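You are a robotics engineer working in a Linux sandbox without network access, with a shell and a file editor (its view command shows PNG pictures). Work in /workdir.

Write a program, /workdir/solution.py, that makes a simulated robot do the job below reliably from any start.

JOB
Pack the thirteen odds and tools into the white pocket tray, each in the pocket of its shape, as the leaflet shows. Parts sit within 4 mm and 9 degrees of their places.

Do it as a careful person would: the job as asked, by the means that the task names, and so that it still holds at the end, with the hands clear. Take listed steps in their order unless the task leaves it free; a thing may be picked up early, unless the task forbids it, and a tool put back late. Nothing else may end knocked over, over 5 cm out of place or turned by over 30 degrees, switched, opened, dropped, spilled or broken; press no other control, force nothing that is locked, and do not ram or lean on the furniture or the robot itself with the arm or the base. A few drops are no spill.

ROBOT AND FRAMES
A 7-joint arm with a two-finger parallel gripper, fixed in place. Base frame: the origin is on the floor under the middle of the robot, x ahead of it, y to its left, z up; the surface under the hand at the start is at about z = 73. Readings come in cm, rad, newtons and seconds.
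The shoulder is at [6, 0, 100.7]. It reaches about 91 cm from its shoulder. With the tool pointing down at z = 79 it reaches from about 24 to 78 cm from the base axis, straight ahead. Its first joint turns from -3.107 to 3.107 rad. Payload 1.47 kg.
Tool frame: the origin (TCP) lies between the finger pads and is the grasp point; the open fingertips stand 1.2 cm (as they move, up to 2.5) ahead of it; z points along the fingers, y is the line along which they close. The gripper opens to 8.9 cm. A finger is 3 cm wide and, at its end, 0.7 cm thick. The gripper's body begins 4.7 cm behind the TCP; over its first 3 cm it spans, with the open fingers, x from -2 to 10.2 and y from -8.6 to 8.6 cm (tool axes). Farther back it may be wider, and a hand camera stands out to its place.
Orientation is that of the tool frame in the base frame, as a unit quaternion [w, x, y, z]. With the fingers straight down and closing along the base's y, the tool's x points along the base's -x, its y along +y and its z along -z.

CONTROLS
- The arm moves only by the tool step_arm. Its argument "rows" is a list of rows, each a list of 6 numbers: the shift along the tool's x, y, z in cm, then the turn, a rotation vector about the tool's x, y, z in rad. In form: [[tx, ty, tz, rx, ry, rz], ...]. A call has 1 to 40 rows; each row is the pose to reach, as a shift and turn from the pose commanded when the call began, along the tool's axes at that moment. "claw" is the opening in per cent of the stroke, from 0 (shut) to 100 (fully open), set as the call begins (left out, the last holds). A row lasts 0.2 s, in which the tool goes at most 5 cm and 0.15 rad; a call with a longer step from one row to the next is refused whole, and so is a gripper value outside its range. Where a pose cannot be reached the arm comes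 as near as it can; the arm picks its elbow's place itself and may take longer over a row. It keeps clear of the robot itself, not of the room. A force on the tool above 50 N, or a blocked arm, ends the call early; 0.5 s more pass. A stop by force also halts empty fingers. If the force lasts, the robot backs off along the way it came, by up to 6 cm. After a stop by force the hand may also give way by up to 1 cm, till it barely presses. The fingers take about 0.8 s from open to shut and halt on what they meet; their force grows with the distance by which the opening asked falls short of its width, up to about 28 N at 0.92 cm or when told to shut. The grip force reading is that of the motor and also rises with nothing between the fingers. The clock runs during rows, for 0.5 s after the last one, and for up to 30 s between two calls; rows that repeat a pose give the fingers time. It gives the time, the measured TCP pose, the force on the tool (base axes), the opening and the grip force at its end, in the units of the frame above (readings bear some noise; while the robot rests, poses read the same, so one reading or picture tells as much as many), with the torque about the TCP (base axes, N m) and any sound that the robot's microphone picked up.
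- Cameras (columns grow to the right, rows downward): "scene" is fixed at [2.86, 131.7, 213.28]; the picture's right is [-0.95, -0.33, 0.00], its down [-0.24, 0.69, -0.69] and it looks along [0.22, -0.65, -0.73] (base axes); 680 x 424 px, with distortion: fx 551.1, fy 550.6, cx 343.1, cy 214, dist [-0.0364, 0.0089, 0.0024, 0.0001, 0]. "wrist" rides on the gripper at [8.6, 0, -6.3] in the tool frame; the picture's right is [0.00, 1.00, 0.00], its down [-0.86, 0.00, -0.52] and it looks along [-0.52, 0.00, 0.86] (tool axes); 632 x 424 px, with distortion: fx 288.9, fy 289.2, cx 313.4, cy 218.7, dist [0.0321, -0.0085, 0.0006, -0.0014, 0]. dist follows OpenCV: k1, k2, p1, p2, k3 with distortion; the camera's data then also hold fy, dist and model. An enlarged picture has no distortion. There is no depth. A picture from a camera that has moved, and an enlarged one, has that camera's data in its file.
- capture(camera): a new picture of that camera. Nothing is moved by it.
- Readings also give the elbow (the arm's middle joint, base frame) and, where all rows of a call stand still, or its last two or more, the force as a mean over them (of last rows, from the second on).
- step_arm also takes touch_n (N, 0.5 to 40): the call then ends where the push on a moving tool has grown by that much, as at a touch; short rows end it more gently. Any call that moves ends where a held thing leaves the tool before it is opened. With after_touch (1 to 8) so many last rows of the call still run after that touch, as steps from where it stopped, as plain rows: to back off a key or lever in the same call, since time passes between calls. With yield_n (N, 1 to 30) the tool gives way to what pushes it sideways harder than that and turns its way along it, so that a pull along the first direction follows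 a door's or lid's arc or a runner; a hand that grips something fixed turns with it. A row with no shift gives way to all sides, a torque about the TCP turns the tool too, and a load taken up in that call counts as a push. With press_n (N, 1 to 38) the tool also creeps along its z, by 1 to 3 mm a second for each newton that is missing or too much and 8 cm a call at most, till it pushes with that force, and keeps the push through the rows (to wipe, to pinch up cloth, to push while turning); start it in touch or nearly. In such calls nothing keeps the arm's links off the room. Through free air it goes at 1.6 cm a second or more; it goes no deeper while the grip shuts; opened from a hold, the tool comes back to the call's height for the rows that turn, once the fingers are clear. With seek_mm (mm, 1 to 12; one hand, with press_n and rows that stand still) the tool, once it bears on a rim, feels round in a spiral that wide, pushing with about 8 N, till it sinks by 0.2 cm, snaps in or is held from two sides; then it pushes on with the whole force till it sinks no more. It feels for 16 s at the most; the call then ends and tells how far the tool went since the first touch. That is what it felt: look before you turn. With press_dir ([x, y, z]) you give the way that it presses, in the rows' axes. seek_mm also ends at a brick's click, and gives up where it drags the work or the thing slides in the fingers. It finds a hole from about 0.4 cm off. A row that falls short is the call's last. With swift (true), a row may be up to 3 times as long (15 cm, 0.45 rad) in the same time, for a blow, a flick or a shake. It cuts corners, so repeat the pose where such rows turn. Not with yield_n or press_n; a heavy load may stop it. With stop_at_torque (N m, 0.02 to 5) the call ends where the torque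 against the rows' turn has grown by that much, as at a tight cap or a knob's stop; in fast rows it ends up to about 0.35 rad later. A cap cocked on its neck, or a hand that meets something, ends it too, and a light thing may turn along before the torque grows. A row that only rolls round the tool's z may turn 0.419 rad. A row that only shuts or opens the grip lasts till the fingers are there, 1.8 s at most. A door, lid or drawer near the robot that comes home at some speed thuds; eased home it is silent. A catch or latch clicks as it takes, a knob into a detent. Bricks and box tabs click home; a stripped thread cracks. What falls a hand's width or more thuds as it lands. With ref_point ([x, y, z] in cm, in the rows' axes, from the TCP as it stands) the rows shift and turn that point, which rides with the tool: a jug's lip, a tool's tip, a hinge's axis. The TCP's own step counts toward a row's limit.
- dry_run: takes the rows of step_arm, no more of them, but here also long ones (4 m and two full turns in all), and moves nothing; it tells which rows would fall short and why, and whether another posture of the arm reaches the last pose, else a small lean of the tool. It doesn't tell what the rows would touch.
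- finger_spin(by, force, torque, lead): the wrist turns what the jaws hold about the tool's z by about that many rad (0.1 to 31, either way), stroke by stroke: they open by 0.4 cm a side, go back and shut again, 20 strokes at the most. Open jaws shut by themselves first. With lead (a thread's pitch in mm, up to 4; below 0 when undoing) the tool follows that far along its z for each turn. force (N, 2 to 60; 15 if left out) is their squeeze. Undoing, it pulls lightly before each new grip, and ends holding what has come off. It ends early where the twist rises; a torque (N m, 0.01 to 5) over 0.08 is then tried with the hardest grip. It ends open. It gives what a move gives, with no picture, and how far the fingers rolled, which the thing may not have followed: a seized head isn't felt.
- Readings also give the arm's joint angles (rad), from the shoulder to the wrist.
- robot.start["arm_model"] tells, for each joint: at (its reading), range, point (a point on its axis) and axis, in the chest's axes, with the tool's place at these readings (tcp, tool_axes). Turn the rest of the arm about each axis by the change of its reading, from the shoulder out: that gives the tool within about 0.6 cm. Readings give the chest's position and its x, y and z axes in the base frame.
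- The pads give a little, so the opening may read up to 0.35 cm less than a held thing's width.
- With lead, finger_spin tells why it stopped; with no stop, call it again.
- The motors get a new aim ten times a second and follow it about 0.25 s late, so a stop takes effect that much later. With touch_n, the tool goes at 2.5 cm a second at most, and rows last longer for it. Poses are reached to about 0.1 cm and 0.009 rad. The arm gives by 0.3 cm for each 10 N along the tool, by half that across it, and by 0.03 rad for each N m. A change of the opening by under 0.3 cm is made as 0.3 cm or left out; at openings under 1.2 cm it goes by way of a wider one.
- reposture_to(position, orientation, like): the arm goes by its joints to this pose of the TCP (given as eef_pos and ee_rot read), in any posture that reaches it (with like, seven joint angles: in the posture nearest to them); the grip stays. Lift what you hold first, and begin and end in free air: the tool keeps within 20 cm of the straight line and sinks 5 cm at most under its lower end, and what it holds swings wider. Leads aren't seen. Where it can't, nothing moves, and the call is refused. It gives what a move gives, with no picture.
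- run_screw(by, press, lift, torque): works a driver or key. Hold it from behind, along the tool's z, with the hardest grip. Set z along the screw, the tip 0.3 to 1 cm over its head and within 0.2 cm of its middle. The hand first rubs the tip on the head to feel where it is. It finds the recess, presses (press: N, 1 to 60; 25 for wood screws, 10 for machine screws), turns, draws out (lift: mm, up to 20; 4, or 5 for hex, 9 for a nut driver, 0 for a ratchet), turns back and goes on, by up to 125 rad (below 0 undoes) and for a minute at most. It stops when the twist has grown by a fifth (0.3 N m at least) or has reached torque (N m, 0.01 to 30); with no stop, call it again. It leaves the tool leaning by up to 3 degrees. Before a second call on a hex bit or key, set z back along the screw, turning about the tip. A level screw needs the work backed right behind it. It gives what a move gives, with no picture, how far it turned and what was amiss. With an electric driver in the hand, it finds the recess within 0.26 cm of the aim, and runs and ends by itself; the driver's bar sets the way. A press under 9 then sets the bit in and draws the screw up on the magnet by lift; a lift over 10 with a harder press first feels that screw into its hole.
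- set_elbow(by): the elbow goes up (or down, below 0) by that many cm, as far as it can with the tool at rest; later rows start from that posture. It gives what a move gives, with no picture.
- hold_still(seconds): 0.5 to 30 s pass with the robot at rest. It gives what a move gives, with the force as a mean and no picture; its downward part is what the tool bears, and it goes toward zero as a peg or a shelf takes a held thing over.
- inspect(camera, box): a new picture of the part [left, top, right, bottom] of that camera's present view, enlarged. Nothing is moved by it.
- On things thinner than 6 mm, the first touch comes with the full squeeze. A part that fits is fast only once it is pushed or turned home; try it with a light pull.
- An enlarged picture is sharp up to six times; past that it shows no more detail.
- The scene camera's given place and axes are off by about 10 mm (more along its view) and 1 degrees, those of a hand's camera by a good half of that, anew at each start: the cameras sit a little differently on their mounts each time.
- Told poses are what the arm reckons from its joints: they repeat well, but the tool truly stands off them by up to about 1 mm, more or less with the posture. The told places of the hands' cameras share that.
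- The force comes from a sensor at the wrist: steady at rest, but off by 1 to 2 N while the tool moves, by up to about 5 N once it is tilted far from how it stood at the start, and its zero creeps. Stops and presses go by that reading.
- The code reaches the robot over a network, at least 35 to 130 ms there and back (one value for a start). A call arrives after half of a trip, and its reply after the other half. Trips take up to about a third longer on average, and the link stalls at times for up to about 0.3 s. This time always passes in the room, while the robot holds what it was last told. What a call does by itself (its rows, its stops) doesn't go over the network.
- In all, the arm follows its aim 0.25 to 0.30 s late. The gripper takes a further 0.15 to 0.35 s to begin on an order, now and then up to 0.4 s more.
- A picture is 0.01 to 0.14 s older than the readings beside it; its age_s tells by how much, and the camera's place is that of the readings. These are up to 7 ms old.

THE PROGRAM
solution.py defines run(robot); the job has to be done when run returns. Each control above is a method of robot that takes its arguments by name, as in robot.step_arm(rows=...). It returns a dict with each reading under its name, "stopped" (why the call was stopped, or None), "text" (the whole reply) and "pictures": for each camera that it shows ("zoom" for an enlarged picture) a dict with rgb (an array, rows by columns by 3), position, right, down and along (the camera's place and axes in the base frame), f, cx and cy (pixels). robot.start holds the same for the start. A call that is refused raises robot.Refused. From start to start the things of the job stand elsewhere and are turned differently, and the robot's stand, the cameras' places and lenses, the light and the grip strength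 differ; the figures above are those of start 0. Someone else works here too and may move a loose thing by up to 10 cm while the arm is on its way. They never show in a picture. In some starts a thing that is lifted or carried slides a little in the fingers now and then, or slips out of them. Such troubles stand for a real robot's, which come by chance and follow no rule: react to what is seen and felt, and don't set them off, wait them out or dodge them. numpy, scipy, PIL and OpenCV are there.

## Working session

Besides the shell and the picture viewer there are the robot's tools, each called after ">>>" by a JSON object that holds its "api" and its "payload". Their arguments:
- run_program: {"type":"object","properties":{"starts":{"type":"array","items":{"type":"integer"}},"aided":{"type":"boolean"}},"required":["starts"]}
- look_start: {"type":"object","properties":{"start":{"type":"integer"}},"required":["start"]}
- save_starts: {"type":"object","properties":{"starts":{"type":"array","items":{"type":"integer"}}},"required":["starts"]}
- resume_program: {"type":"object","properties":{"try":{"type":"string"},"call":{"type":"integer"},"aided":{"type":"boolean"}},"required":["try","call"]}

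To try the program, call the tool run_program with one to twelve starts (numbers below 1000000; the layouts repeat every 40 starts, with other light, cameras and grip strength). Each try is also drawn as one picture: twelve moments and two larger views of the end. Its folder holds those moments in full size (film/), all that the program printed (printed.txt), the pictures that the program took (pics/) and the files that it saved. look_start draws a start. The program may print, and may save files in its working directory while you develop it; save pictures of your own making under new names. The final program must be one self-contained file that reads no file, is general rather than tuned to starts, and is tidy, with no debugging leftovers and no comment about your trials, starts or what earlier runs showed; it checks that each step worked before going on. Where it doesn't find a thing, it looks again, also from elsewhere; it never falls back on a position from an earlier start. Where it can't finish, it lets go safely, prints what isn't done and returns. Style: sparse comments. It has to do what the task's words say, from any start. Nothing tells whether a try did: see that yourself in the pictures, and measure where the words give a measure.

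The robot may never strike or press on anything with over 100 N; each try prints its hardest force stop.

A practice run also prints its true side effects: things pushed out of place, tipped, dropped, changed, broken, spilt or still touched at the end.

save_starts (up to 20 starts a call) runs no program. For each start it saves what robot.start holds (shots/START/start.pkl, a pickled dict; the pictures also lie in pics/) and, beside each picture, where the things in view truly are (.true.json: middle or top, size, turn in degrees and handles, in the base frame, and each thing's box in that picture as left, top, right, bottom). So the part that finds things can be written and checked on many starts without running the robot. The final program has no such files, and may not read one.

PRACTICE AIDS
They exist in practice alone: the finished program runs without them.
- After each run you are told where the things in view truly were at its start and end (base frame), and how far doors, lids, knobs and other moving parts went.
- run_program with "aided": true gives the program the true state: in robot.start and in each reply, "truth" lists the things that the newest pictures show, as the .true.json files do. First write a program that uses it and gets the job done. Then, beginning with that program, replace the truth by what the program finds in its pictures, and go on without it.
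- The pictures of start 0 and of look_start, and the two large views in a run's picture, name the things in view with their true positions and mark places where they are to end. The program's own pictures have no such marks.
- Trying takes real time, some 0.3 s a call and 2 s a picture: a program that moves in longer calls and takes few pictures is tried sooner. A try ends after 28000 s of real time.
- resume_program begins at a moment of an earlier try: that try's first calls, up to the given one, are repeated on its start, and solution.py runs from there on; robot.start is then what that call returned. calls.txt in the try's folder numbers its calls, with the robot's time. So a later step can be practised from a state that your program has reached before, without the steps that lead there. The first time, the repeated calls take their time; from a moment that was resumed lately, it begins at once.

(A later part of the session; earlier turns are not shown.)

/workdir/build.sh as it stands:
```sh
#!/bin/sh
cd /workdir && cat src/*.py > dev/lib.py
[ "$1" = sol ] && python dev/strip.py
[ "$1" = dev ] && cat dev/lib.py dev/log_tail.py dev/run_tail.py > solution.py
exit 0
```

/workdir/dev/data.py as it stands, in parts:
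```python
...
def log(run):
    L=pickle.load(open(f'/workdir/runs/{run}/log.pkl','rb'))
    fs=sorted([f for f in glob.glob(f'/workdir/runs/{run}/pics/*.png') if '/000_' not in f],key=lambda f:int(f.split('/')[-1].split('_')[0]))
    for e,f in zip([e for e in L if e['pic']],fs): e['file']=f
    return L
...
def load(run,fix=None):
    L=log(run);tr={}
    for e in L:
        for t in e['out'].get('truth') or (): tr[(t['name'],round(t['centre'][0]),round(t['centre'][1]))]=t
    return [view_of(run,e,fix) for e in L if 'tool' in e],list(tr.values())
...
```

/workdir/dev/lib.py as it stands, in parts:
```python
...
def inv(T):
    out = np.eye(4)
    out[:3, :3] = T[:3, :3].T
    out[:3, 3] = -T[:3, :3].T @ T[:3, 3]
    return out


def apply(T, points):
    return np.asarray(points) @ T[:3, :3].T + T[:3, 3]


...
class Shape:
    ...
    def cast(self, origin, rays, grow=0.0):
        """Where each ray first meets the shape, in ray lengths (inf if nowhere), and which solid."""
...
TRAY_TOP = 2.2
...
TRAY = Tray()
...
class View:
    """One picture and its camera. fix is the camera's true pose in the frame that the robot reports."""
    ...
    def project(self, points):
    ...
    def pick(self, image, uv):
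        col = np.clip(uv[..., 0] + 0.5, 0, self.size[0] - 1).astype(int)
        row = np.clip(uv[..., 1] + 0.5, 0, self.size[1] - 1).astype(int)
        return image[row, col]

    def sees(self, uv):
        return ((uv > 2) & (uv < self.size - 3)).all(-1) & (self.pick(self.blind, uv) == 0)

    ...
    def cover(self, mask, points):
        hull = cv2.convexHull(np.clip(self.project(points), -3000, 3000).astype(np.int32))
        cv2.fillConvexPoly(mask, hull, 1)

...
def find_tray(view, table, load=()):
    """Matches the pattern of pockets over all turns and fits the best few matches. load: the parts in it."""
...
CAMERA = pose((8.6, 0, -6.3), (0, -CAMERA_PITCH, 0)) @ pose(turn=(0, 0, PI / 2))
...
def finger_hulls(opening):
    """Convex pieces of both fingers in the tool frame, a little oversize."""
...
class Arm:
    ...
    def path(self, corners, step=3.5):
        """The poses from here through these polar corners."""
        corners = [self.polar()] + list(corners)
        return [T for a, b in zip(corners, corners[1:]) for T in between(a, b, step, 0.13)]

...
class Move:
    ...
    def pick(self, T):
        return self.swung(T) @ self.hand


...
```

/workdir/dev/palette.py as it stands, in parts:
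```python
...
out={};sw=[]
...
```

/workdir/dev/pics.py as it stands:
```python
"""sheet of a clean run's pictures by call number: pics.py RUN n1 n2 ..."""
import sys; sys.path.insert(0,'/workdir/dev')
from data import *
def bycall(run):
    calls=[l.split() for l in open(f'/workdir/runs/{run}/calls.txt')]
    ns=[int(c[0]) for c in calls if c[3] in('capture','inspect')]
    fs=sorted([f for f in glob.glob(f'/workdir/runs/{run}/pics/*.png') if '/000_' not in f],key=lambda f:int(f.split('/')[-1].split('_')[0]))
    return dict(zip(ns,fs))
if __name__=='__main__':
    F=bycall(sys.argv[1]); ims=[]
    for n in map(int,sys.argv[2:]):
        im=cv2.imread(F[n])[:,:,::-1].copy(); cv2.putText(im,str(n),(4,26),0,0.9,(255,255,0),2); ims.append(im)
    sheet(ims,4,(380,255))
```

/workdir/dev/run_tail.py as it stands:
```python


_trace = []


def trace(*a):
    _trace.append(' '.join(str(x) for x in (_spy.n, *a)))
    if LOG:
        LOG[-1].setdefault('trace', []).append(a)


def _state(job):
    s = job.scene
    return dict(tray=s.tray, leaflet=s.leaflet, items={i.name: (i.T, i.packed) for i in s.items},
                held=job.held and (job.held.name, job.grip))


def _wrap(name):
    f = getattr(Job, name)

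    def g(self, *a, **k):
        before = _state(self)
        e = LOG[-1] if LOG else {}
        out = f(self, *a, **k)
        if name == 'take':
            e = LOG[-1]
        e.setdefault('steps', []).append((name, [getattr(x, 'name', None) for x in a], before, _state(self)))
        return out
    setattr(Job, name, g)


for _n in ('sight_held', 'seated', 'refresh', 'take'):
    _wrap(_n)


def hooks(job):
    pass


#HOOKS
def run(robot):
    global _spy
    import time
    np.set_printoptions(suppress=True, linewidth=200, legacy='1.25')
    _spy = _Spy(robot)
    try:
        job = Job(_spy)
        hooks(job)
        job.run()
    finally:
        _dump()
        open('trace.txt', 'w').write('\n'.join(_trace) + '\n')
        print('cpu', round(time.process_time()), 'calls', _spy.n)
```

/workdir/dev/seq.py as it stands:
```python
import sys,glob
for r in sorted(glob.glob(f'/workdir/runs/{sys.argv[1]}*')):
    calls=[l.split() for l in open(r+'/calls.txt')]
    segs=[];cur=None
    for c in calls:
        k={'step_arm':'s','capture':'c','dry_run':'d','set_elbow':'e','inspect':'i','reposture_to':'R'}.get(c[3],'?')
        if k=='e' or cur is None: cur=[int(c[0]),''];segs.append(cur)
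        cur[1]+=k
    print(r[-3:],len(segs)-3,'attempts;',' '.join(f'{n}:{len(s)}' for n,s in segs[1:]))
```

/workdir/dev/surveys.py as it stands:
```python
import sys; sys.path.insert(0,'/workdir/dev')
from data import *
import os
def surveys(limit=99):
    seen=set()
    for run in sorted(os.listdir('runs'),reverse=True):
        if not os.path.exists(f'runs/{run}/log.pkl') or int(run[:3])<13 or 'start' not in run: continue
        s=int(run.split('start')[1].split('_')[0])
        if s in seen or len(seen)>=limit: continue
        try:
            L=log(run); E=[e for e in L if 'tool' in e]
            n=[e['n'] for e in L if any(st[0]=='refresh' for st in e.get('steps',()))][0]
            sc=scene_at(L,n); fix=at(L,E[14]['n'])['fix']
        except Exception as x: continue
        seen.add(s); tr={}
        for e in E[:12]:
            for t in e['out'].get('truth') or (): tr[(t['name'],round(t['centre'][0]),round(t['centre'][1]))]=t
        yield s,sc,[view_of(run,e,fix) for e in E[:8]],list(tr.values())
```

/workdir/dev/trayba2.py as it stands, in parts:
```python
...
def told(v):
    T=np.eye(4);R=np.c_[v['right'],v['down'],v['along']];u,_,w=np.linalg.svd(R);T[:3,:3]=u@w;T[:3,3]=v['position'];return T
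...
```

```bash
cd /workdir; cmp solution.py dev/sol_050.py && echo same; python dev/seq.py 050; cat runs/050_start328/printed.txt; awk '$1<=420 {printf "%s%s ", $1, ($4=="capture"?"C":($4=="inspect"?"I":($4=="set_elbow"?"E":($4=="dry_run"?"d":($4=="reposture_to"?"R":"s")))))} END{print ""}' runs/050_start328/calls.txt
```

```text
same
322 15 attempts; 2:2 4:24 28:26 54:26 80:28 108:24 132:28 160:9 169:24 193:28 221:24 245:26 271:28 299:31 330:30 360:26 386:7
323 14 attempts; 2:2 4:24 28:26 54:24 78:26 104:24 128:31 159:24 183:28 211:24 235:24 259:30 289:29 318:42 360:26 386:7
324 17 attempts; 2:2 4:24 28:15 43:27 70:24 94:19 113:30 143:26 169:30 199:9 208:24 232:30 262:26 288:24 312:30 342:43 385:31 416:24 440:7
325 14 attempts; 2:2 4:24 28:25 53:25 78:26 104:24 128:29 157:26 183:29 212:26 238:24 262:31 293:31 324:32 356:26 382:7
326 15 attempts; 2:2 4:24 28:27 55:24 79:24 103:26 129:33 162:9 171:24 195:28 223:24 247:24 271:28 299:31 330:29 359:24 383:7
327 14 attempts; 5:2 7:24 31:26 57:26 83:24 107:24 131:31 162:26 188:28 216:26 242:26 268:30 298:35 333:42 375:24 399:7
328 44 attempts; 2:2 4:51 55:26 81:7 88:5 93:57 150:24 174:24 198:5 203:38 241:34 275:32 307:34 341:5 346:41 387:20 407:41 448:41 489:32 521:44 565:38 603:41 644:38 682:38 720:38 758:52 810:24 834:29 863:15 878:27 905:24 929:28 957:30 987:41 1028:5 1033:57 1090:50 1140:50 1190:43 1233:11 1244:50 1294:47 1341:53 1394:50 1444:50 1494:7
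329 14 attempts; 2:2 4:24 28:26 54:26 80:24 104:24 128:31 159:24 183:30 213:26 239:26 265:29 294:30 324:30 354:26 380:7
330 14 attempts; 2:2 4:24 28:24 52:38 90:26 116:26 142:32 174:24 198:31 229:24 253:24 277:32 309:29 338:30 368:24 392:7
331 16 attempts; 2:2 4:24 28:26 54:24 78:24 102:26 128:20 148:33 181:24 205:28 233:26 259:24 283:28 311:32 343:57 400:32 432:27 459:7
Not done: timer, buzzer, motor
1s 2E 3s 4E 5C 6s 7C 8s 9C 10s 11C 12s 13C 14s 15C 16s 17C 18s 19C 20s 21C 22s 23C 24s 25C 26s 27C 28d 29s 30C 31d 32s 33C 34d 35s 36C 37d 38s 39C 40d 41s 42C 43d 44s 45C 46d 47s 48C 49d 50s 51C 52d 53s 54C 55E 56d 57d 58s 59C 60s 61C 62s 63s 64s 65C 66d 67s 68d 69s 70C 71s 72C 73s 74s 75s 76s 77C 78d 79s 80C 81E 82d 83s 84C 85d 86s 87C 88E 89d 90d 91s 92C 93E 94d 95s 96C 97d 98s 99C 100d 101s 102C 103d 104s 105C 106d 107s 108C 109d 110s 111C 112d 113s 114C 115d 116s 117C 118d 119s 120C 121d 122s 123C 124d 125s 126C 127d 128d 129s 130C 131s 132C 133s 134s 135s 136C 137d 138s 139C 140s 141C 142s 143s 144s 145s 146C 147d 148s 149C 150E 151d 152d 153s 154C 155s 156C 157s 158s 159s 160C 161d 162s 163C 164s 165C 166s 167s 168s 169s 170C 171d 172s 173C 174E 175d 176d 177s 178C 179s 180C 181s 182s 183s 184C 185d 186s 187C 188s 189C 190s 191s 192s 193s 194C 195d 196s 197C 198E 199d 200d 201s 202C 203E 204d 205s 206C 207d 208s 209C 210d 211s 212C 213d 214s 215C 216d 217s 218C 219d 220s 221C 222d 223s 224C 225d 226s 227C 228d 229s 230C 231d 232s 233C 234d 235s 236C 237d 238d 239s 240C 241E 242d 243s 244C 245d 246s 247C 248d 249s 250C 251d 252s 253C 254d 255s 256C 257d 258s 259C 260d 261s 262C 263d 264s 265C 266d 267s 268C 269d 270s 271C 272d 273s 274C 275E 276d 277s 278C 279d 280s 281C 282d 283s 284C 285d 286s 287C 288d 289s 290C 291d 292s 293C 294d 295s 296C 297d 298s 299C 300d 301s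 302C 303d 304d 305s 306C 307E 308d 309s 310C 311d 312s 313C 314d 315s 316C 317d 318s 319C 320d 321s 322C 323d 324s 325C 326d 327s 328C 329d 330s 331C 332d 333s 334C 335d 336s 337C 338d 339s 340C 341E 342d 343d 344s 345C 346E 347d 348s 349C 350d 351s 352C 353d 354s 355C 356d 357s 358C 359d 360s 361C 362d 363s 364C 365d 366s 367C 368d 369s 370C 371d 372s 373C 374d 375s 376C 377d 378s 379C 380d 381d 382s 383C 384d 385s 386C 387E 388d 389s 390C 391d 392s 393C 394d 395s 396C 397d 398s 399C 400d 401d 402s 403C 404d 405s 406C 407E 408d 409s 410C 411d 412s 413C 414d 415s 416C 417d 418s 419C 420d 
```

View /workdir/runs/050_start328/film.png

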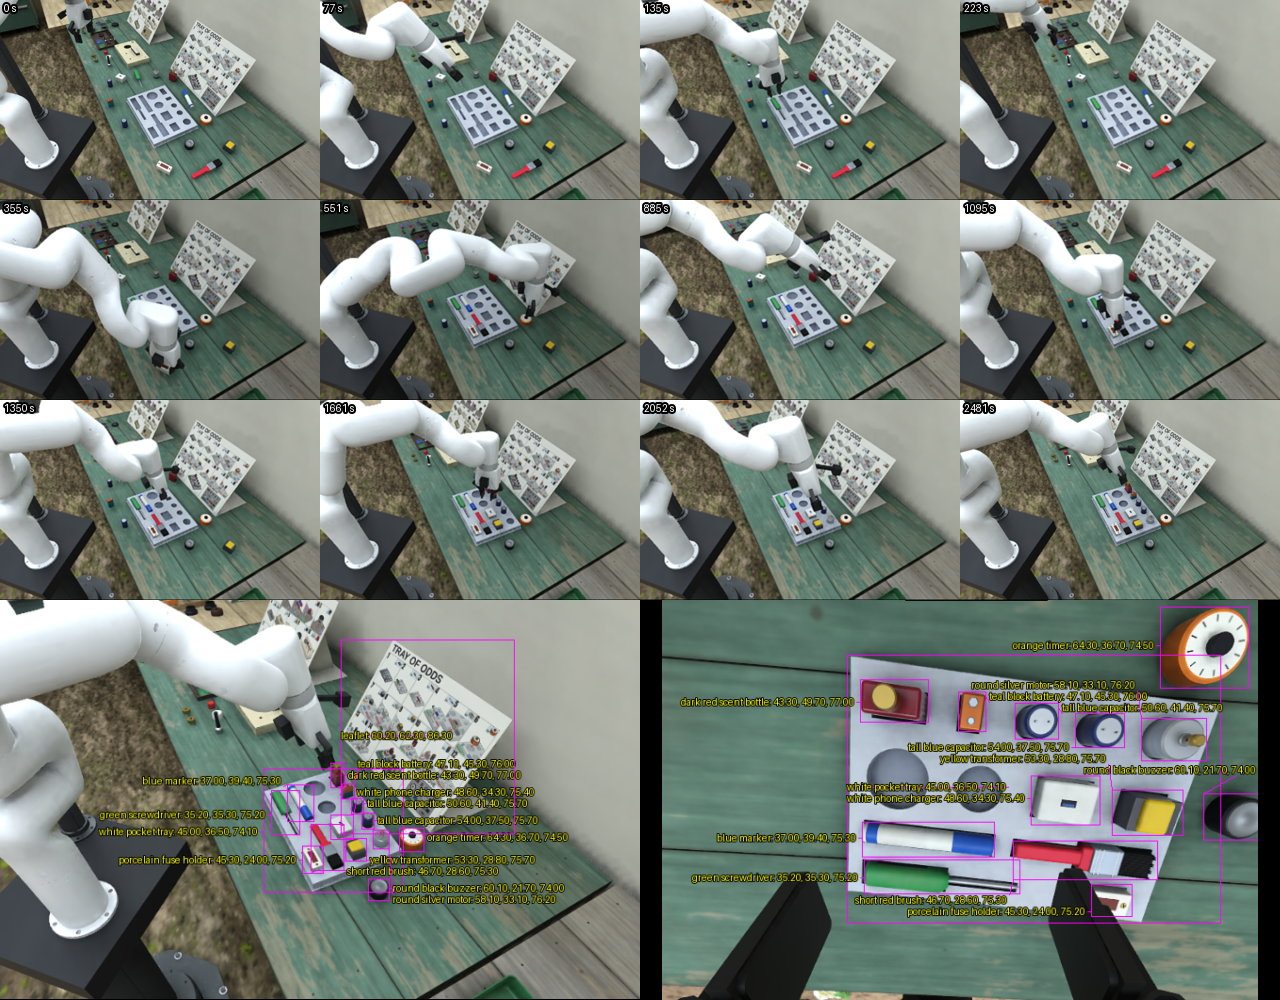

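```bash
cd /workdir && python dev/pics.py 050_start328 5 7 9 11 13 15 17 19 21 23 25 27 84 87 92 130 202 240 306 345 && ./build.sh dev
```

```text
(no output)
```

View /tmp/a.png

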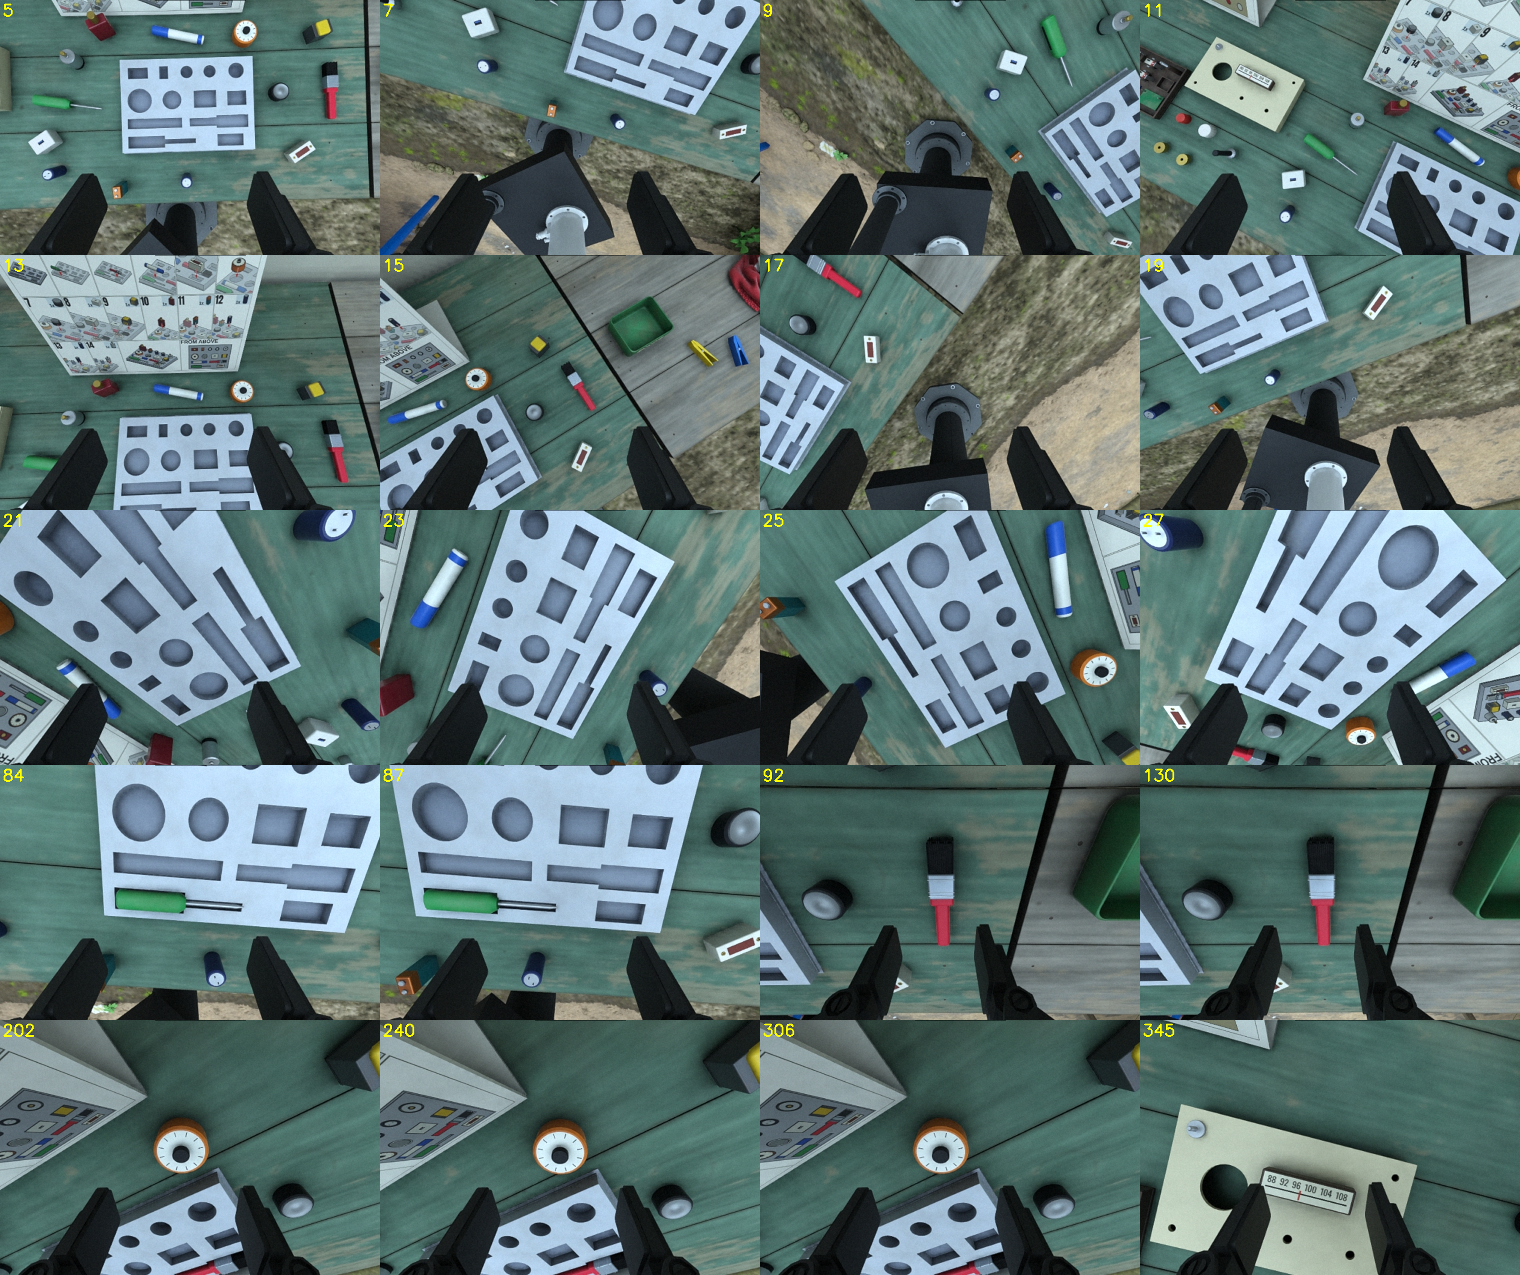

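```bash
cd /workdir && cut -c1-150 src/b_colours.py | head -70; sed -n 75,90p src/c_vision.py; sed -n 103,141p src/c_vision.py; wc -l src/*.py
```

```text
# ---------------------------------------------------------------- colours

# How each material looks on faces that point sideways, and on those that point up.
SWATCHES = {
    "green": ("0e120e 0d1a0f 163a1c 2b4b2f 256230", "286b35 3c8b4a 4fa25d 63af6d 7bc27f"),
    "steel": ("414b41 404b4a 6d5a52 676d6a", "596156 8a8984 8b9098 d2d3d2"),
    "black": ("090a08 0d110e 0e1110 211f1c 222a23", "1c1d1d 232a24 33312f 425776 727473"),
    "red": ("5c1117 4f2a27 652325 a9242f", "dc2f40 df3947 d84851"),
    "white": ("3f463e 4b4d40 5e5a4b 6c6f62 857b63 8e9595 a1a294",
              "7d7a6e a5a39b b5aa90 cad0cf e7dbbc e9e5d3 ece9e0 e8edee"),
    "blue": ("12254b 202f40 1b3d84 2a426f", "22438a 2c59b6 4168bc 556fb7"),
    "brick": ("3b1f1a 3e2523 472a23 52423c", "743e34 7c4a45 8e5347 a48379"),
    "orange": ("4b260d 55351e 6c3612 aa5b21", "c76c2a cf8049 dfa579"),
    "yellow": ("695a28 7e681a ae9432 c5a321", "d9b128 e9c73a f5d353"),
    "iron": ("1f201d 212727 262a24 383832", "424647 4c4946 525444 6a603a 7b7873"),
    "wine": ("3e1516 3a1b18 3b2721 53181d 423930", "752329 64312d 803a3e b58280"),
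    "gold": ("532a14 573e1c 623627 5c4d24", "896f36 907f55 c2a65d f3f59e ededcb"),
    "teal": ("0d2422 0d2e2f 163c39 233b34", "143e3b 195456 356056 256a65 5e7564"),
    "copper": ("482912 433120 404233 895731", "7b4120 77583e bf7342 dc9f6d"),
    "navy": ("0e131e 141c2f 1a242e 222c2f 303e37", "202a4b 2c3351 404d51 474d63 7b7f86"),
    "can": ("3a463d 43514c 495747 525a52 73746f", "706f69 878d93 929290 dddfdd"),
}
COLOURS = list(SWATCHES)
CELLS = (14, 30, 30)


def colour_place(rgb):
    """Brightness and two hues, on scales where one unit is about as telling everywhere."""
    log = np.log(rgb + np.float32(15))
    bright = np.log(rgb.mean(-1) + np.float32(10)) * 4 - 9
    return [bright] + [np.arcsinh((log[..., k] - log[..., 1]) / 0.15) * 4 + 15 for k in (0, 2)]


def colour_cell(rgb):
    return np.ravel_multi_index([v.astype(np.int32) for v in colour_place(rgb)], CELLS, mode="clip")


def blur_cells(share, width=(0.7, 0.7, 0.7)):
    return gaussian_filter(share.reshape(CELLS), width, mode="constant").ravel()


def likelihood(swatches):
    rgb = np.array([list(bytes.fromhex(word)) for word in swatches.split()], np.float32)
    share = np.bincount(colour_cell(rgb), minlength=np.prod(CELLS)) / len(rgb)
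    return 0.8 * blur_cells(share, (1.2, 1.1, 1.1)) + 0.2 * blur_cells(share, (2.0, 2.2, 2.2))


PALETTE = np.array([[likelihood(swatches) for swatches in pair] for pair in SWATCHES.values()])
    def cells(self):
        return colour_cell(self.smooth).astype(np.int16)

    def odds(self, colour, lit=0.5):
        """For each colour cell, the log odds that it shows this material rather than just anything in the picture."""
        if not self.odds_cache:
            common = np.bincount(self.cells[(self.blind | self.known) == 0], minlength=np.prod(CELLS))
            self.odds_cache["common"] = blur_cells(np.float32(common / max(common.sum(), 1))) + 0.05 / len(common)
        if (colour, lit) not in self.odds_cache:
            share = np.clip(lit, 0.04, 0.96)
            table = np.log(np.array([1 - share, share]) @ PALETTE[colour] / self.odds_cache["common"] + 1e-9)
            self.odds_cache[colour, lit] = np.float32(np.clip(table, -3, 3))
        return self.odds_cache[colour, lit]


def find_edges(view, uv, normal, reach, colours=None):
    """Looks along each normal for an edge: between the given colours, or else from dark to bright."""
    s = np.arange(-np.ceil(reach) - 2, np.ceil(reach) + 2.1, 0.5)
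    line = uv[:, None] + s[:, None] * normal[:, None]
    rgb = view.sample(line)
    step = rgb[:, 4:] - rgb[:, :-4]
    level = (rgb[:, 4:] + rgb[:, :-4]).mean(2) / 2
    size = np.maximum(step.min(2), 0) * 1.7 if colours is None else np.linalg.norm(step, axis=2)
    strength = size / np.sqrt(level + 30) * 11
    worth = np.log(np.minimum(strength, 70) + 1e-3) - 0.5 * (s[2:-2] / (0.7 * reach)) ** 2
    fits = np.zeros_like(size)
    if colours is None:
        bright = rgb.min(2)
        fits = -6 * np.maximum(0, 0.9 - bright[:, 4:] / (bright[:, len(s) // 2:].max(1, keepdims=True) + 1))
    else:
        for own, sign in ((0, -1), (1, 1)):
            for colour in set(colours[own]) - {-1}:
                rows = colours[own] == colour
                inner, outer = (view.odds(colour)[view.pick(view.cells, line[rows, 2:-2] + k * sign * normal[rows, None])]
                                for k in (2.0, -2.5))
                fits[rows] += 0.35 * np.minimum(inner, 1) + 0.25 * np.clip(inner - outer, -2, 3)
    worth += fits
    worth[:, 1:-1][(size[:, 1:-1] < size[:, 2:]) | (size[:, 1:-1] < size[:, :-2])] = -99
    k = worth[:, 1:-1].argmax(1) + 1
    i = np.arange(len(k))
    a, b, c = size[i, k - 1], size[i, k], size[i, k + 1]
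    offset = s[k + 2] + 0.25 * np.clip((a - c) / np.minimum(a - 2 * b + c, -1e-6), -1, 1)
    found = uv + offset[:, None] * normal
    weight = np.clip((strength[i, k] - 7) / 18, 0, 1) * np.clip(1 + fits[i, k], 0, 1) * (worth[i, k] > -50)
    return found, weight * view.sees(found)


class Fit:
    """A pose, the share of its visible outline that the pictures bear out, and how many points of it show."""

    def __init__(self, T, support=0.0, seen=0):
        self.T, self.support, self.seen = T, support, seen
        self.rating = self.visible = 0.0

   180 src/a_geom.py
    50 src/b_colours.py
    54 src/b_models.py
   117 src/b_parts.py
   195 src/c_vision.py
   111 src/c_wtable.py
   227 src/c_zfind.py
   173 src/d_arm.py
   414 src/e_plan.py
   675 src/f_job.py
  2196 total
```

```bash
cd /workdir && grep -n "def judge" -B22 -A40 src/c_zfind.py src/c_vision.py | cut -d- -f3- | cut -c1-140 | head -110; grep -n "\.rgb\|\.smooth\|\.cells" src/*.py | cut -c1-170
```

```text
    points, normals, colour = part.surface
    facing = (unit(apply(inv(T), view.eye) - points) * normals).sum(1)
    keep = (facing > 0.15) & (apply(T, points)[:, 2] > floor)
    kinds = 2 * colour[keep] + (normals[keep] @ T[2, :3] > 0.55)
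    uv = view.project(apply(T, points[keep])) + shifts[:, None]
    seen = view.sees(uv) & (view.pick(mask, uv) == 0)
    votes = np.zeros(seen.shape, np.float32)
    for kind in set(kinds):
        votes[:, kinds == kind] = view.odds(kind // 2, kind % 2)[view.pick(view.cells, uv[:, kinds == kind])]
    return votes * seen, seen, facing[keep], colour[keep]


def slide(view, part, T, mask):
    """Shifts a pose a little to where its colours agree best."""
    middle = apply(T, part.middle)
    shifts = (np.argwhere(np.ones((5, 5))) - 2) * 0.22 * view.f / np.linalg.norm(middle - view.eye)
    votes, _, facing, _ = colour_votes(view, part, T, shifts, mask)
    score = votes @ facing / facing.sum() - 0.02 * np.abs(np.argwhere(np.ones((5, 5))) - 2).sum(1)
    moved = view.on_level([view.project(middle) + shifts[score.argmax()]], middle[2])[0]
    return score.max(), shifted(T, moved - middle)


src/c_zfind.py:94:def judge(view, part, fit, mask, floor=0.0):
    """Rates a fit by its outline and its colours above the level floor, from 0 to 1."""
    votes, seen, facing, colour = colour_votes(view, part, fit.T, np.zeros((1, 2)), mask, floor)
    weight = facing * seen[0]
    agree = np.clip(votes[0] / 2 + 0.75, 0, 1)
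    each = [(agree @ (weight * (colour == c)) + 1) / (weight[colour == c].sum() + 2) for c in set(colour)]
    fit.visible = weight.sum() / max(facing.sum(), 1)
    fit.rating = fit.support * np.sqrt(agree @ weight / max(weight.sum(), 1) * min(each, default=0))
    fit.rating *= 1 if fit.T[2, 2] > 0.7 else 0.9
    return fit


def settle(part, T):
    """The same pose, with a rod rolled so that its z points up."""
    if part.kind != "rod":
        return T
    side = unit(np.cross(UP, T[:3, 0]))
    level = frame(T[:3, 0], side, np.cross(T[:3, 0], side), apply(T, part.middle))
    return level @ pose(-part.middle)


def top_shown(view, part, T, things):
    """How squarely the part's top faces the camera; 0 if a finger or one of the things is in the way."""
    points = apply(T, np.vstack(part.inlay or part.marks))
    clear = view.sees(view.project(points)) & ~hidden(view.eye, points, things)
    return unit(view.eye - apply(T, part.middle)) @ T[:3, 2] * (clear.mean() > 0.9)


def read_marks(view, part, T):
    """Turns the pose about the part's axis to where its marks stand out most."""
    def contrast(P):
        mark, beside = (view.sample(view.project(apply(P, points))[None])[0] for points in part.marks)
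        return np.linalg.norm(mark - (beside if part.turns else np.median(beside, axis=0)), axis=1).mean()

    yaws = [0, PI] if part.turns else np.linspace(-PI, PI, 60, endpoint=False) / part.repeats
    return max((T @ pose(turn=(0, 0, yaw)) for yaw in yaws), key=contrast)


def read_ends(view, part, T, blank, things):
    """Tells the part's top from the faces like it by its inlay; if none shows that, it is on one not yet seen.

src/c_vision.py:9:        self.rgb = np.ascontiguousarray(picture["rgb"][..., :3])
src/c_vision.py:10:        self.smooth = cv2.GaussianBlur(self.rgb.astype(np.float32), (0, 0), 0.7)
src/c_vision.py:11:        self.size = np.array(self.rgb.shape[1::-1])
src/c_vision.py:18:        self.blind = np.zeros(self.rgb.shape[:2], np.uint8)
src/c_vision.py:54:        return cv2.remap(self.smooth if image is None else image, uv[..., 0], uv[..., 1], cv2.INTER_LINEAR,
src/c_vision.py:77:        return colour_cell(self.smooth).astype(np.int16)
src/c_vision.py:82:            common = np.bincount(self.cells[(self.blind | self.known) == 0], minlength=np.prod(CELLS))
src/c_vision.py:121:                inner, outer = (view.odds(colour)[view.pick(view.cells, line[rows, 2:-2] + k * sign * normal[rows, None])]
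src/c_zfind.py:56:        layers = edge_field(view.sample(uv)) if by_edges else [view.sample(uv, view.odds(colour, 1)[view.cells])]
src/c_zfind.py:80:        votes[:, kinds == kind] = view.odds(kind // 2, kind % 2)[view.pick(view.cells, uv[:, kinds == kind])]
```

```bash
cd /workdir && ls runs/050_start328/pics | head -6; cat runs/050_start328/pics/$(ls runs/050_start328/pics | grep json | sed -n 3p) | head -c 700; echo; sed -n 1,111p src/c_wtable.py | grep -n "^def \|\"\"\"" ; sed -n '/^def find_tray/,/^def calibrate/p' src/c_*.py; ls dev
```

```text
000_scene.json
000_scene.png
000_wrist.json
000_wrist.png
006_wrist.json
006_wrist.png
{"position": [38.59, 31.28, 114.79], "right": [0.6951, -0.719, 0.0007], "down": [-0.719, -0.6951, -0.0013], "along": [0.0014, 0.0004, -1.0], "f": 288.9, "cx": 313.4, "cy": 218.7, "fy": 289.2, "dist": [0.0321, -0.0085, 0.0006, -0.0014, 0], "model": "radial", "age_s": 0.076}
9:def plan_cell(points):
10:    """Where points lie on the plan, as columns and rows."""
14:def footprint(shape, T):
18:def ground_plan(view, z):
19:    """The picture as seen from above on the level z, and where it is valid."""
24:def relief(view, z):
30:def match_pattern(detail, patches, ground, yaws, weight):
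31:    """For each turn the best match of a drawing, given as (corners, brightness), with the plan; best first."""
46:def find_tray(view, table, load=()):
47:    """Matches the pattern of pockets over all turns and fits the best few matches. load: the parts in it."""
58:def tray_near(view, T):
59:    """Fits the tray, which seems to lie a few centimetres off this pose while the camera's own isn't known."""
69:def best_tray(fits):
73:def find_leaflet(views, tray):
74:    """Finds the bright foot of the sheet beyond the tray; None if nothing is like it."""
86:def find_clutter(views, tray):
87:    """The cells of the plan that don't look like the bare table round the tray."""
100:def calibrate(sightings, tray):
101:    """From views of the tray, each with its fit: the camera's true pose on its mount, the tray, and what is left."""
def find_tray(view, table, load=()):
    """Matches the pattern of pockets over all turns and fits the best few matches. load: the parts in it."""
    detail, _ = relief(view, table + TRAY_TOP)
    weight = 1 / (np.sqrt(cv2.GaussianBlur(detail ** 2, (0, 0), 16)) + 0.03)
    patches = [(corners, 0.55 if i else 1.0) for i, corners in enumerate(TRAY.rings)]
    guesses = [pose((*at, table), (0, 0, yaw))
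               for _, yaw, at in match_pattern(detail, patches, 0.35, np.arange(0, 2 * PI, PI / 45), weight)]
    spread = (2, 2, 1.5, 0.02, 0.02, 0.1)
    return best_tray(fit_pose([view], TRAY, T, spread, 0.9, [(part, T @ seat) for part, seat in load])
                     for T in guesses[:4 + len(load) // 3])


def tray_near(view, T):
    """Fits the tray, which seems to lie a few centimetres off this pose while the camera's own isn't known."""
    spread = (2, 2, 2, 0.03, 0.03, 0.05)
    fit = fit_pose([view], TRAY, fit_pose([view], TRAY, T, spread, 1.2).T, spread, 0.2)
    if fit.support < 0.8:
        other = fit_pose([view], TRAY, find_tray(view, T[2, 3]).T, spread, 0.2)
        if np.linalg.norm((other.T - T)[:3, 3]) < 6 and angle_between(other.T, T) < 0.2:
            return best_tray([fit, other])
    return fit


def best_tray(fits):
    return max(fits, key=lambda fit: fit.support * min(1.0, fit.seen / 200))


def find_leaflet(views, tray):
    """Finds the bright foot of the sheet beyond the tray; None if nothing is like it."""
    details, valid = zip(*(relief(view, tray[2, 3]) for view in views))
    detail = (sum(details) / np.maximum(sum(valid), 1)).astype(np.float32)
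    outward = unit(tray[:2, 3] - SHOULDER[:2])
    offset = PLAN - tray[:2, 3]
    allowed = (offset @ outward > 10) & (np.linalg.norm(offset, axis=2) < 42)
    patches = [(rectangle(0.75, 0, 1.5, 42), 1.0), (rectangle(-1, 0, 2, 46), -0.6)]
    score, yaw, at = match_pattern(detail, patches, 0.0, heading(outward) + np.arange(-0.9, 0.9, 0.025), allowed)[0]
    trace('leaflet', round(score))
    return pose((*at, tray[2, 3]), (0, 0, yaw)) if score > 25 else None


def find_clutter(views, tray):
    """The cells of the plan that don't look like the bare table round the tray."""
    local = np.abs((PLAN - tray[:2, 3]) @ tray[:2, :2])
    around = (local < (27, 23)).all(2) & (local > (17, 13)).any(2)
    odd = seen = 0
    for view in views:
        rgb, valid = ground_plan(view, tray[2, 3])
        cells = colour_cell(rgb)
        if (valid & around).sum() > 1000:
            share = np.bincount(cells[valid & around], minlength=np.prod(CELLS)) / (valid & around).sum()
            odd, seen = odd + valid * (blur_cells(share)[cells] < 0.002), seen + valid
    return cv2.morphologyEx(np.uint8(odd > 0.45 * seen), cv2.MORPH_OPEN, np.ones((3, 3), np.uint8))


def calibrate(sightings, tray):
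a.jpg
a.png
b.jpg
base.py
c.jpg
collect.py
data.py
drops.py
ed.py
ends.py
ends.txt
fit2.py
fitdims.py
fitted0.pkl
fix008.pkl
he0.pkl
judge.py
leaf.pkl
leaf.png
leaf2.png
lib.py
log_tail.py
mk.py
models.py
mont.py
palette.py
pics.py
run_tail.py
scene0.jpg
scene10.jpg
scene20.jpg
scene30.jpg
seq.py
sol_027.py
sol_035.py
sol_045.py
sol_050.py
strip.py
surveys.py
t.py
t_143.py
t_150.py
t_211.py
t_cal.py
t_cal2.py
t_cases.py
t_clutter.py
t_cost.py
t_cover.py
t_edge.py
t_ends.py
t_find.py
t_held.py
t_inward.py
t_joints.py
t_lying.py
t_margin.py
t_marks.py
t_mem.py
t_pins.py
t_pins_data.py
t_pix.py
t_pix2.py
t_pix3.py
t_plan.py
t_prop.py
t_roll.py
t_roll2.py
t_seated.py
t_seated2.py
t_shown.py
t_sight.py
t_sight2.py
t_sight3.py
t_slide.py
t_slips.py
t_tray.py
t_white.py
t_yaw.py
trayba.py
trayba2.py
views0.pkl
why.py
wrist0.jpg
wrist10.jpg
wrist20.jpg
wrist30.jpg
x_drop.py
x_release.py
x_resume.py
x_roll.py
```

```bash
cd /workdir && ./build.sh dev; cat dev/palette.py | head -60; echo ----; head -30 dev/t_white.py; cat > dev/t_cast.py <<'EOF'
"""tray-top colour in the first survey picture and a calibration picture of each start"""
import sys,os; sys.path.insert(0,'/workdir/dev')
from data import *
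from multiprocessing import Pool
def pic(f):
    p=json.load(open(f[:-4]+'.json')); p['rgb']=cv2.imread(f)[:,:,::-1]; return p
def wrists(r): return sorted([f for f in glob.glob(r+'/pics/*_wrist.png') if '/000_' not in f],key=lambda f:int(f.split('/')[-1].split('_')[0]))
g=np.array([(x,y,TRAY_TOP) for x in np.arange(-14.5,14.6,.5) for y in np.arange(-10,10.1,.5)])
BARE=g[[all(cv2.pointPolygonTest(np.float32(r),tuple(p[:2]),True)<-0.45 for r in TRAY.rings[1:]) for p in g]]
def one(r):
    fs=wrists(r); out=[]
    if len(fs)<12: return None
    for k in (0,4,9,10):
        v=View(pic(fs[k]))
        for h in finger_hulls(8.9): v.cover(v.blind,apply(v.told@inv(CAMERA),h))
        fit=find_tray(v,73)
        uv=v.project(apply(fit.T,BARE)); uv=uv[v.sees(uv)]
        out.append(np.median(v.pick(v.smooth,uv),0) if fit.support>0.45 and len(uv)>30 else np.full(3,np.nan))
    return r,np.array(out)
if __name__=='__main__':
    R={}
    for r in sorted(glob.glob('/workdir/runs/0[1-5]*')):
        s=r.split('start')[1]
        if s.isdigit() and len(wrists(r))>12: R[int(s)]=r
    print(len(R))
    with Pool(2) as p: res=[x for x in p.map(one,R.values()) if x]
    pickle.dump(res,open('/workdir/dev/cast.pkl','wb'))
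    rows=[(np.nanmedian(np.log(c[:,2]/c[:,0])),np.nanmedian(np.log(c[:,1]**2/c[:,0]/c[:,2])/2),r[14:],np.nanmedian(c,0).round(),np.nanstd(np.log(c[:,2]/c[:,0])),c[:,1].round()) for r,c in res if not np.isnan(c).all()]
    rows.sort(key=lambda x:x[0])
    for x in rows[:7]+rows[-12:]: print('b/r %.3f g %.3f'%x[:2],x[2],x[3],'sd %.3f'%x[4],x[5])
    print(len(rows),np.percentile([x[0] for x in rows],[0,5,25,50,75,95,100]).round(3),np.percentile([x[1] for x in rows],[0,5,25,50,75,95,100]).round(3),np.percentile([x[3][1] for x in rows],[0,5,25,50,75,95,100]))
EOF
OMP_NUM_THREADS=1 python dev/t_cast.py 2>&1 | grep -v Warn
```

```text
from data import *
from scipy.cluster.vq import kmeans2
px={(c,l):[] for c in COLOURS for l in (0,1)}
rng=np.random.default_rng(0)
def take(w,P,T,others,n):
    pts,nor,sol=P.skin(3000); eye=apply(inv(T),w.eye)
    ok=(((eye-pts)*nor).sum(1)>0)
    pts,nor,sol=pts[ok],nor[ok],sol[ok]
    ok=rng.random(len(pts))<(unit(eye-pts)*nor).sum(1)
    pts,sol,lit=pts[ok],sol[ok],(nor[ok]@T[2,:3]>.55)
    W=apply(T,pts);uv=w.project(W);ok=w.sees(uv)&~hidden(w.eye,W,others,.3)
    m=max(.08,.8*np.linalg.norm(eye)/w.f)
    col=np.append(P.colours,-1)
    for d in ([0,0,0],[m,0,0],[-m,0,0],[0,m,0],[0,-m,0]):
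        t,k=P.cast(eye,pts+np.array(d)@w.pose[:3,:3].T@T[:3,:3]-eye); ok&=np.isfinite(t)&(col[k]==col[sol])
    rgb=w.pick(w.smooth,uv[ok]);sol=sol[ok];lit=lit[ok]
    for k in set(sol):
      for l in (0,1):
        r=rgb[(sol==k)&(lit==l)]; px[COLOURS[P.colours[k]],l].append(r[rng.permutation(len(r))[:n]])
def refine(w,P,T):
    return T
for s in S8:
    W,tr=views008(s); th=[(NAMES[t['name']],tpose(t)) for t in tr if t['name'] in NAMES]
    for w in W:
        for P,T in th: take(w,P,refine(w,P,T),[o for o in th if o[1] is not T],25)
for w,t in zooms0(): take(w,NAMES[t['name']],refine(w,NAMES[t['name']],tpose(t)),[],40)
out={};sw=[]
for c in COLOURS:
  out[c]=[];row=np.zeros((30,11*60,3),np.uint8)
  for l in (0,1):
    X=np.vstack(px[c,l])
    if len(X)<60: X=np.vstack(px[c,1-l])*(.5,1.8)[l]
    X=np.clip(X,0,255);F=np.column_stack(colour_place(X)).astype(float)
    best=min((kmeans2(F,5,minit='++',seed=i) for i in range(5)),key=lambda r:((F-r[0][r[1]])**2).sum())
    cs=[(np.median(X[best[1]==k],0),(best[1]==k).mean()) for k in range(5) if (best[1]==k).mean()>.05]
    cs.sort(key=lambda a:a[0].sum())
    out[c].append(' '.join('%02x%02x%02x'%tuple(a.round().astype(int)) for a,_ in cs))
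    print(c,l,len(X),np.round([b for _,b in cs],2))
    for i,(a,b) in enumerate(cs): row[:,60*(i+6*l):60*(i+6*l)+58]=a[::-1]
  sw.append(row)
cv2.imwrite('dev/a.png',np.vstack(sw))
import re
src=open('src/b_colours.py').read()
txt='SWATCHES = {\n'+''.join(f'    "{c}": ("{v[0]}", "{v[1]}"),\n' for c,v in out.items())+'}\nCOLOURS'
open('src/b_colours.py','w').write(re.sub(r'SWATCHES = .*?\nCOLOURS',txt,src,count=1,flags=re.S))
----
from surveys import *
import lib
new=sys.argv[1]=='new'
if new: lib.PALETTE[COLOURS.index('white')]=[likelihood("3f463e 4b4d40 5e5a4b 6c6f62 857b63 8e9595 a1a294"),likelihood("7d7a6e a5a39b b5aa90 cad0cf e7dbbc e9e5d3 ece9e0 e8edee")]
R={}
for s,sc,views,tr in surveys():
    if s==143: continue
    j=Job.__new__(Job); j.scene=sc; true={it.part:it.T for it in sc.items}
    for it in sc.items: it.T=None
    for v in views: j.mark_known(v)
    for P in (FUSE_HOLDER,CHARGER,TIMER,MARKER):
        if true[P] is None: continue
        leads=[l for v in views for l in j.scan(v,P)]
        ok=lambda T: np.linalg.norm(apply(T,P.middle)-apply(true[P],P.middle))<1
        R[s,NAME[P]]=(max([r for r,_,T in leads if ok(T)],default=0),max([r for r,_,T in leads if not ok(T)],default=0))
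pickle.dump(R,open(f'/tmp/white_{sys.argv[1]}.pkl','wb'))
96
b/r -0.111 g -0.029 035_start208 [205. 189. 184.] sd 0.001 [193. 197. 176. 184.]
b/r -0.072 g -0.021 036_start236 [240. 226. 223.] sd 0.015 [248. 234. 219. 218.]
b/r -0.064 g 0.010 040_start150 [218. 213. 205.] sd 0.002 [228. 194. 214. 213.]
b/r -0.062 g 0.001 036_start214 [202. 196. 190.] sd 0.002 [212. 199. 193. 181.]
b/r -0.061 g -0.001 035_start205 [215. 209. 203.] sd 0.001 [232. 213. 204. 178.]
b/r -0.059 g 0.015 046_start314 [198. 195. 186.] sd 0.002 [200. 197. 177. 193.]
b/r -0.057 g -0.014 027_start93 [202. 194. 191.] sd 0.001 [213. 192. 191. 195.]
b/r 0.094 g -0.022 044_start302 [198. 203. 217.] sd 0.004 [209. 207. 200. 188.]
b/r 0.099 g -0.016 049_start36 [181. 187. 200.] sd 0.002 [196. 193. 181. 175.]
b/r 0.108 g -0.011 013_start6 [226. 236. 252.] sd 0.014 [225. 240. 245. 232.]
b/r 0.127 g -0.019 045_start309 [199. 209. 226.] sd 0.001 [228. 201. 193. 216.]
b/r 0.132 g -0.001 048_start117 [168. 179. 192.] sd 0.002 [180. 198. 174. 179.]
b/r 0.135 g -0.036 024_start20 [195. 202. 224.] sd 0.006 [232. 213. 189. 191.]
b/r 0.140 g -0.016 050_start331 [181. 191. 209.] sd 0.004 [194. 205. 188. 173.]
b/r 0.141 g -0.000 024_start19 [183. 197. 211.] sd 0.004 [209. 210. 175. 184.]
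b/r 0.156 g -0.002 036_start216 [197. 212. 229.] sd 0.003 [207. 217. 203. 220.]
b/r 0.156 g -0.002 017_start17 [178. 191. 207.] sd 0.004 [196. 193. 179. 190.]
b/r 0.162 g -0.035 035_start209 [178. 186. 209.] sd 0.002 [212. 198. 174. 175.]
b/r 0.267 g 0.017 050_start328 [175. 203. 228.] sd 0.002 [217. 196. 208. 198.]
96 [-0.111 -0.06  -0.016  0.022  0.058  0.14   0.267] [-0.041 -0.026 -0.016 -0.009 -0.001  0.014  0.017] [157.   178.25 190.   200.   211.25 227.25 240.  ]
```

>>> {"api": "run_program", "payload": {"starts": [328], "aided": true}}

```text
start 328: the program ran to its end; ended at 2484 s after 1535 calls; force stops 0; side effects: none; picture: runs/051_start328/film.png
truly, at the start (base frame, cm): white pocket tray middle [43.5, 35.0, 74.1], turned -45.0 degrees; green screwdriver middle [25.0, 54.9, 74.2], turned -54.0 degrees; short red brush middle [68.4, 13.2, 73.9], turned 46.0 degrees; blue marker middle [53.9, 47.8, 74.0], turned 122.0 degrees; porcelain fuse holder middle [53.3, 9.0, 74.2], turned 168.0 degrees; orange timer middle [64.3, 36.7, 74.5], turned 30.0 degrees; round black buzzer middle [60.1, 21.7, 74.0], turned 114.0 degrees; white phone charger middle [15.4, 52.6, 74.4], turned 168.0 degrees; yellow transformer middle [75.6, 24.9, 74.8], turned -28.0 degrees; dark red scent bottle middle [42.7, 60.5, 76.4], turned -21.0 degrees; teal block battery middle [19.3, 32.9, 75.4], turned 50.0 degrees; tall blue capacitor middle [12.2, 46.1, 75.1], turned 172.0 degrees; tall blue capacitor middle [30.9, 23.4, 75.1], turned 77.0 degrees; round silver motor middle [33.1, 60.7, 75.6], turned -52.0 degrees; stub aerial middle [3.2, 62.6, 76.5], turned -45.0 degrees; brass thumb nut middle [-7.4, 64.7, 73.7], turned -45.0 degrees
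truly, at the end (base frame, cm): white pocket tray middle [43.5, 35.0, 74.1], turned -45.0 degrees; green screwdriver middle [33.4, 33.5, 75.1], turned -45.0 degrees; short red brush middle [45.6, 27.4, 75.3], turned -45.0 degrees; blue marker middle [35.4, 37.4, 75.3], turned -44.0 degrees; porcelain fuse holder middle [44.5, 22.5, 75.2], turned 135.0 degrees; orange timer middle [36.7, 43.6, 75.6], turned 45.0 degrees; round black buzzer middle [60.1, 21.7, 74.0], turned 114.0 degrees; white phone charger middle [47.2, 33.0, 75.4], turned -45.0 degrees; yellow transformer middle [52.3, 27.9, 75.7], turned -45.0 degrees; dark red scent bottle middle [41.0, 48.1, 77.0], turned -45.0 degrees; teal block battery middle [45.1, 43.9, 76.0], turned 45.0 degrees; tall blue capacitor middle [52.4, 36.5, 75.7], turned 128.0 degrees; tall blue capacitor middle [48.7, 40.3, 75.7], turned 133.0 degrees; round silver motor middle [56.7, 32.4, 76.2], turned -51.0 degrees; leaflet middle [60.2, 62.3, 86.3], turned -45.0 degrees
Not done: buzzer
cpu 634 calls 1535
```

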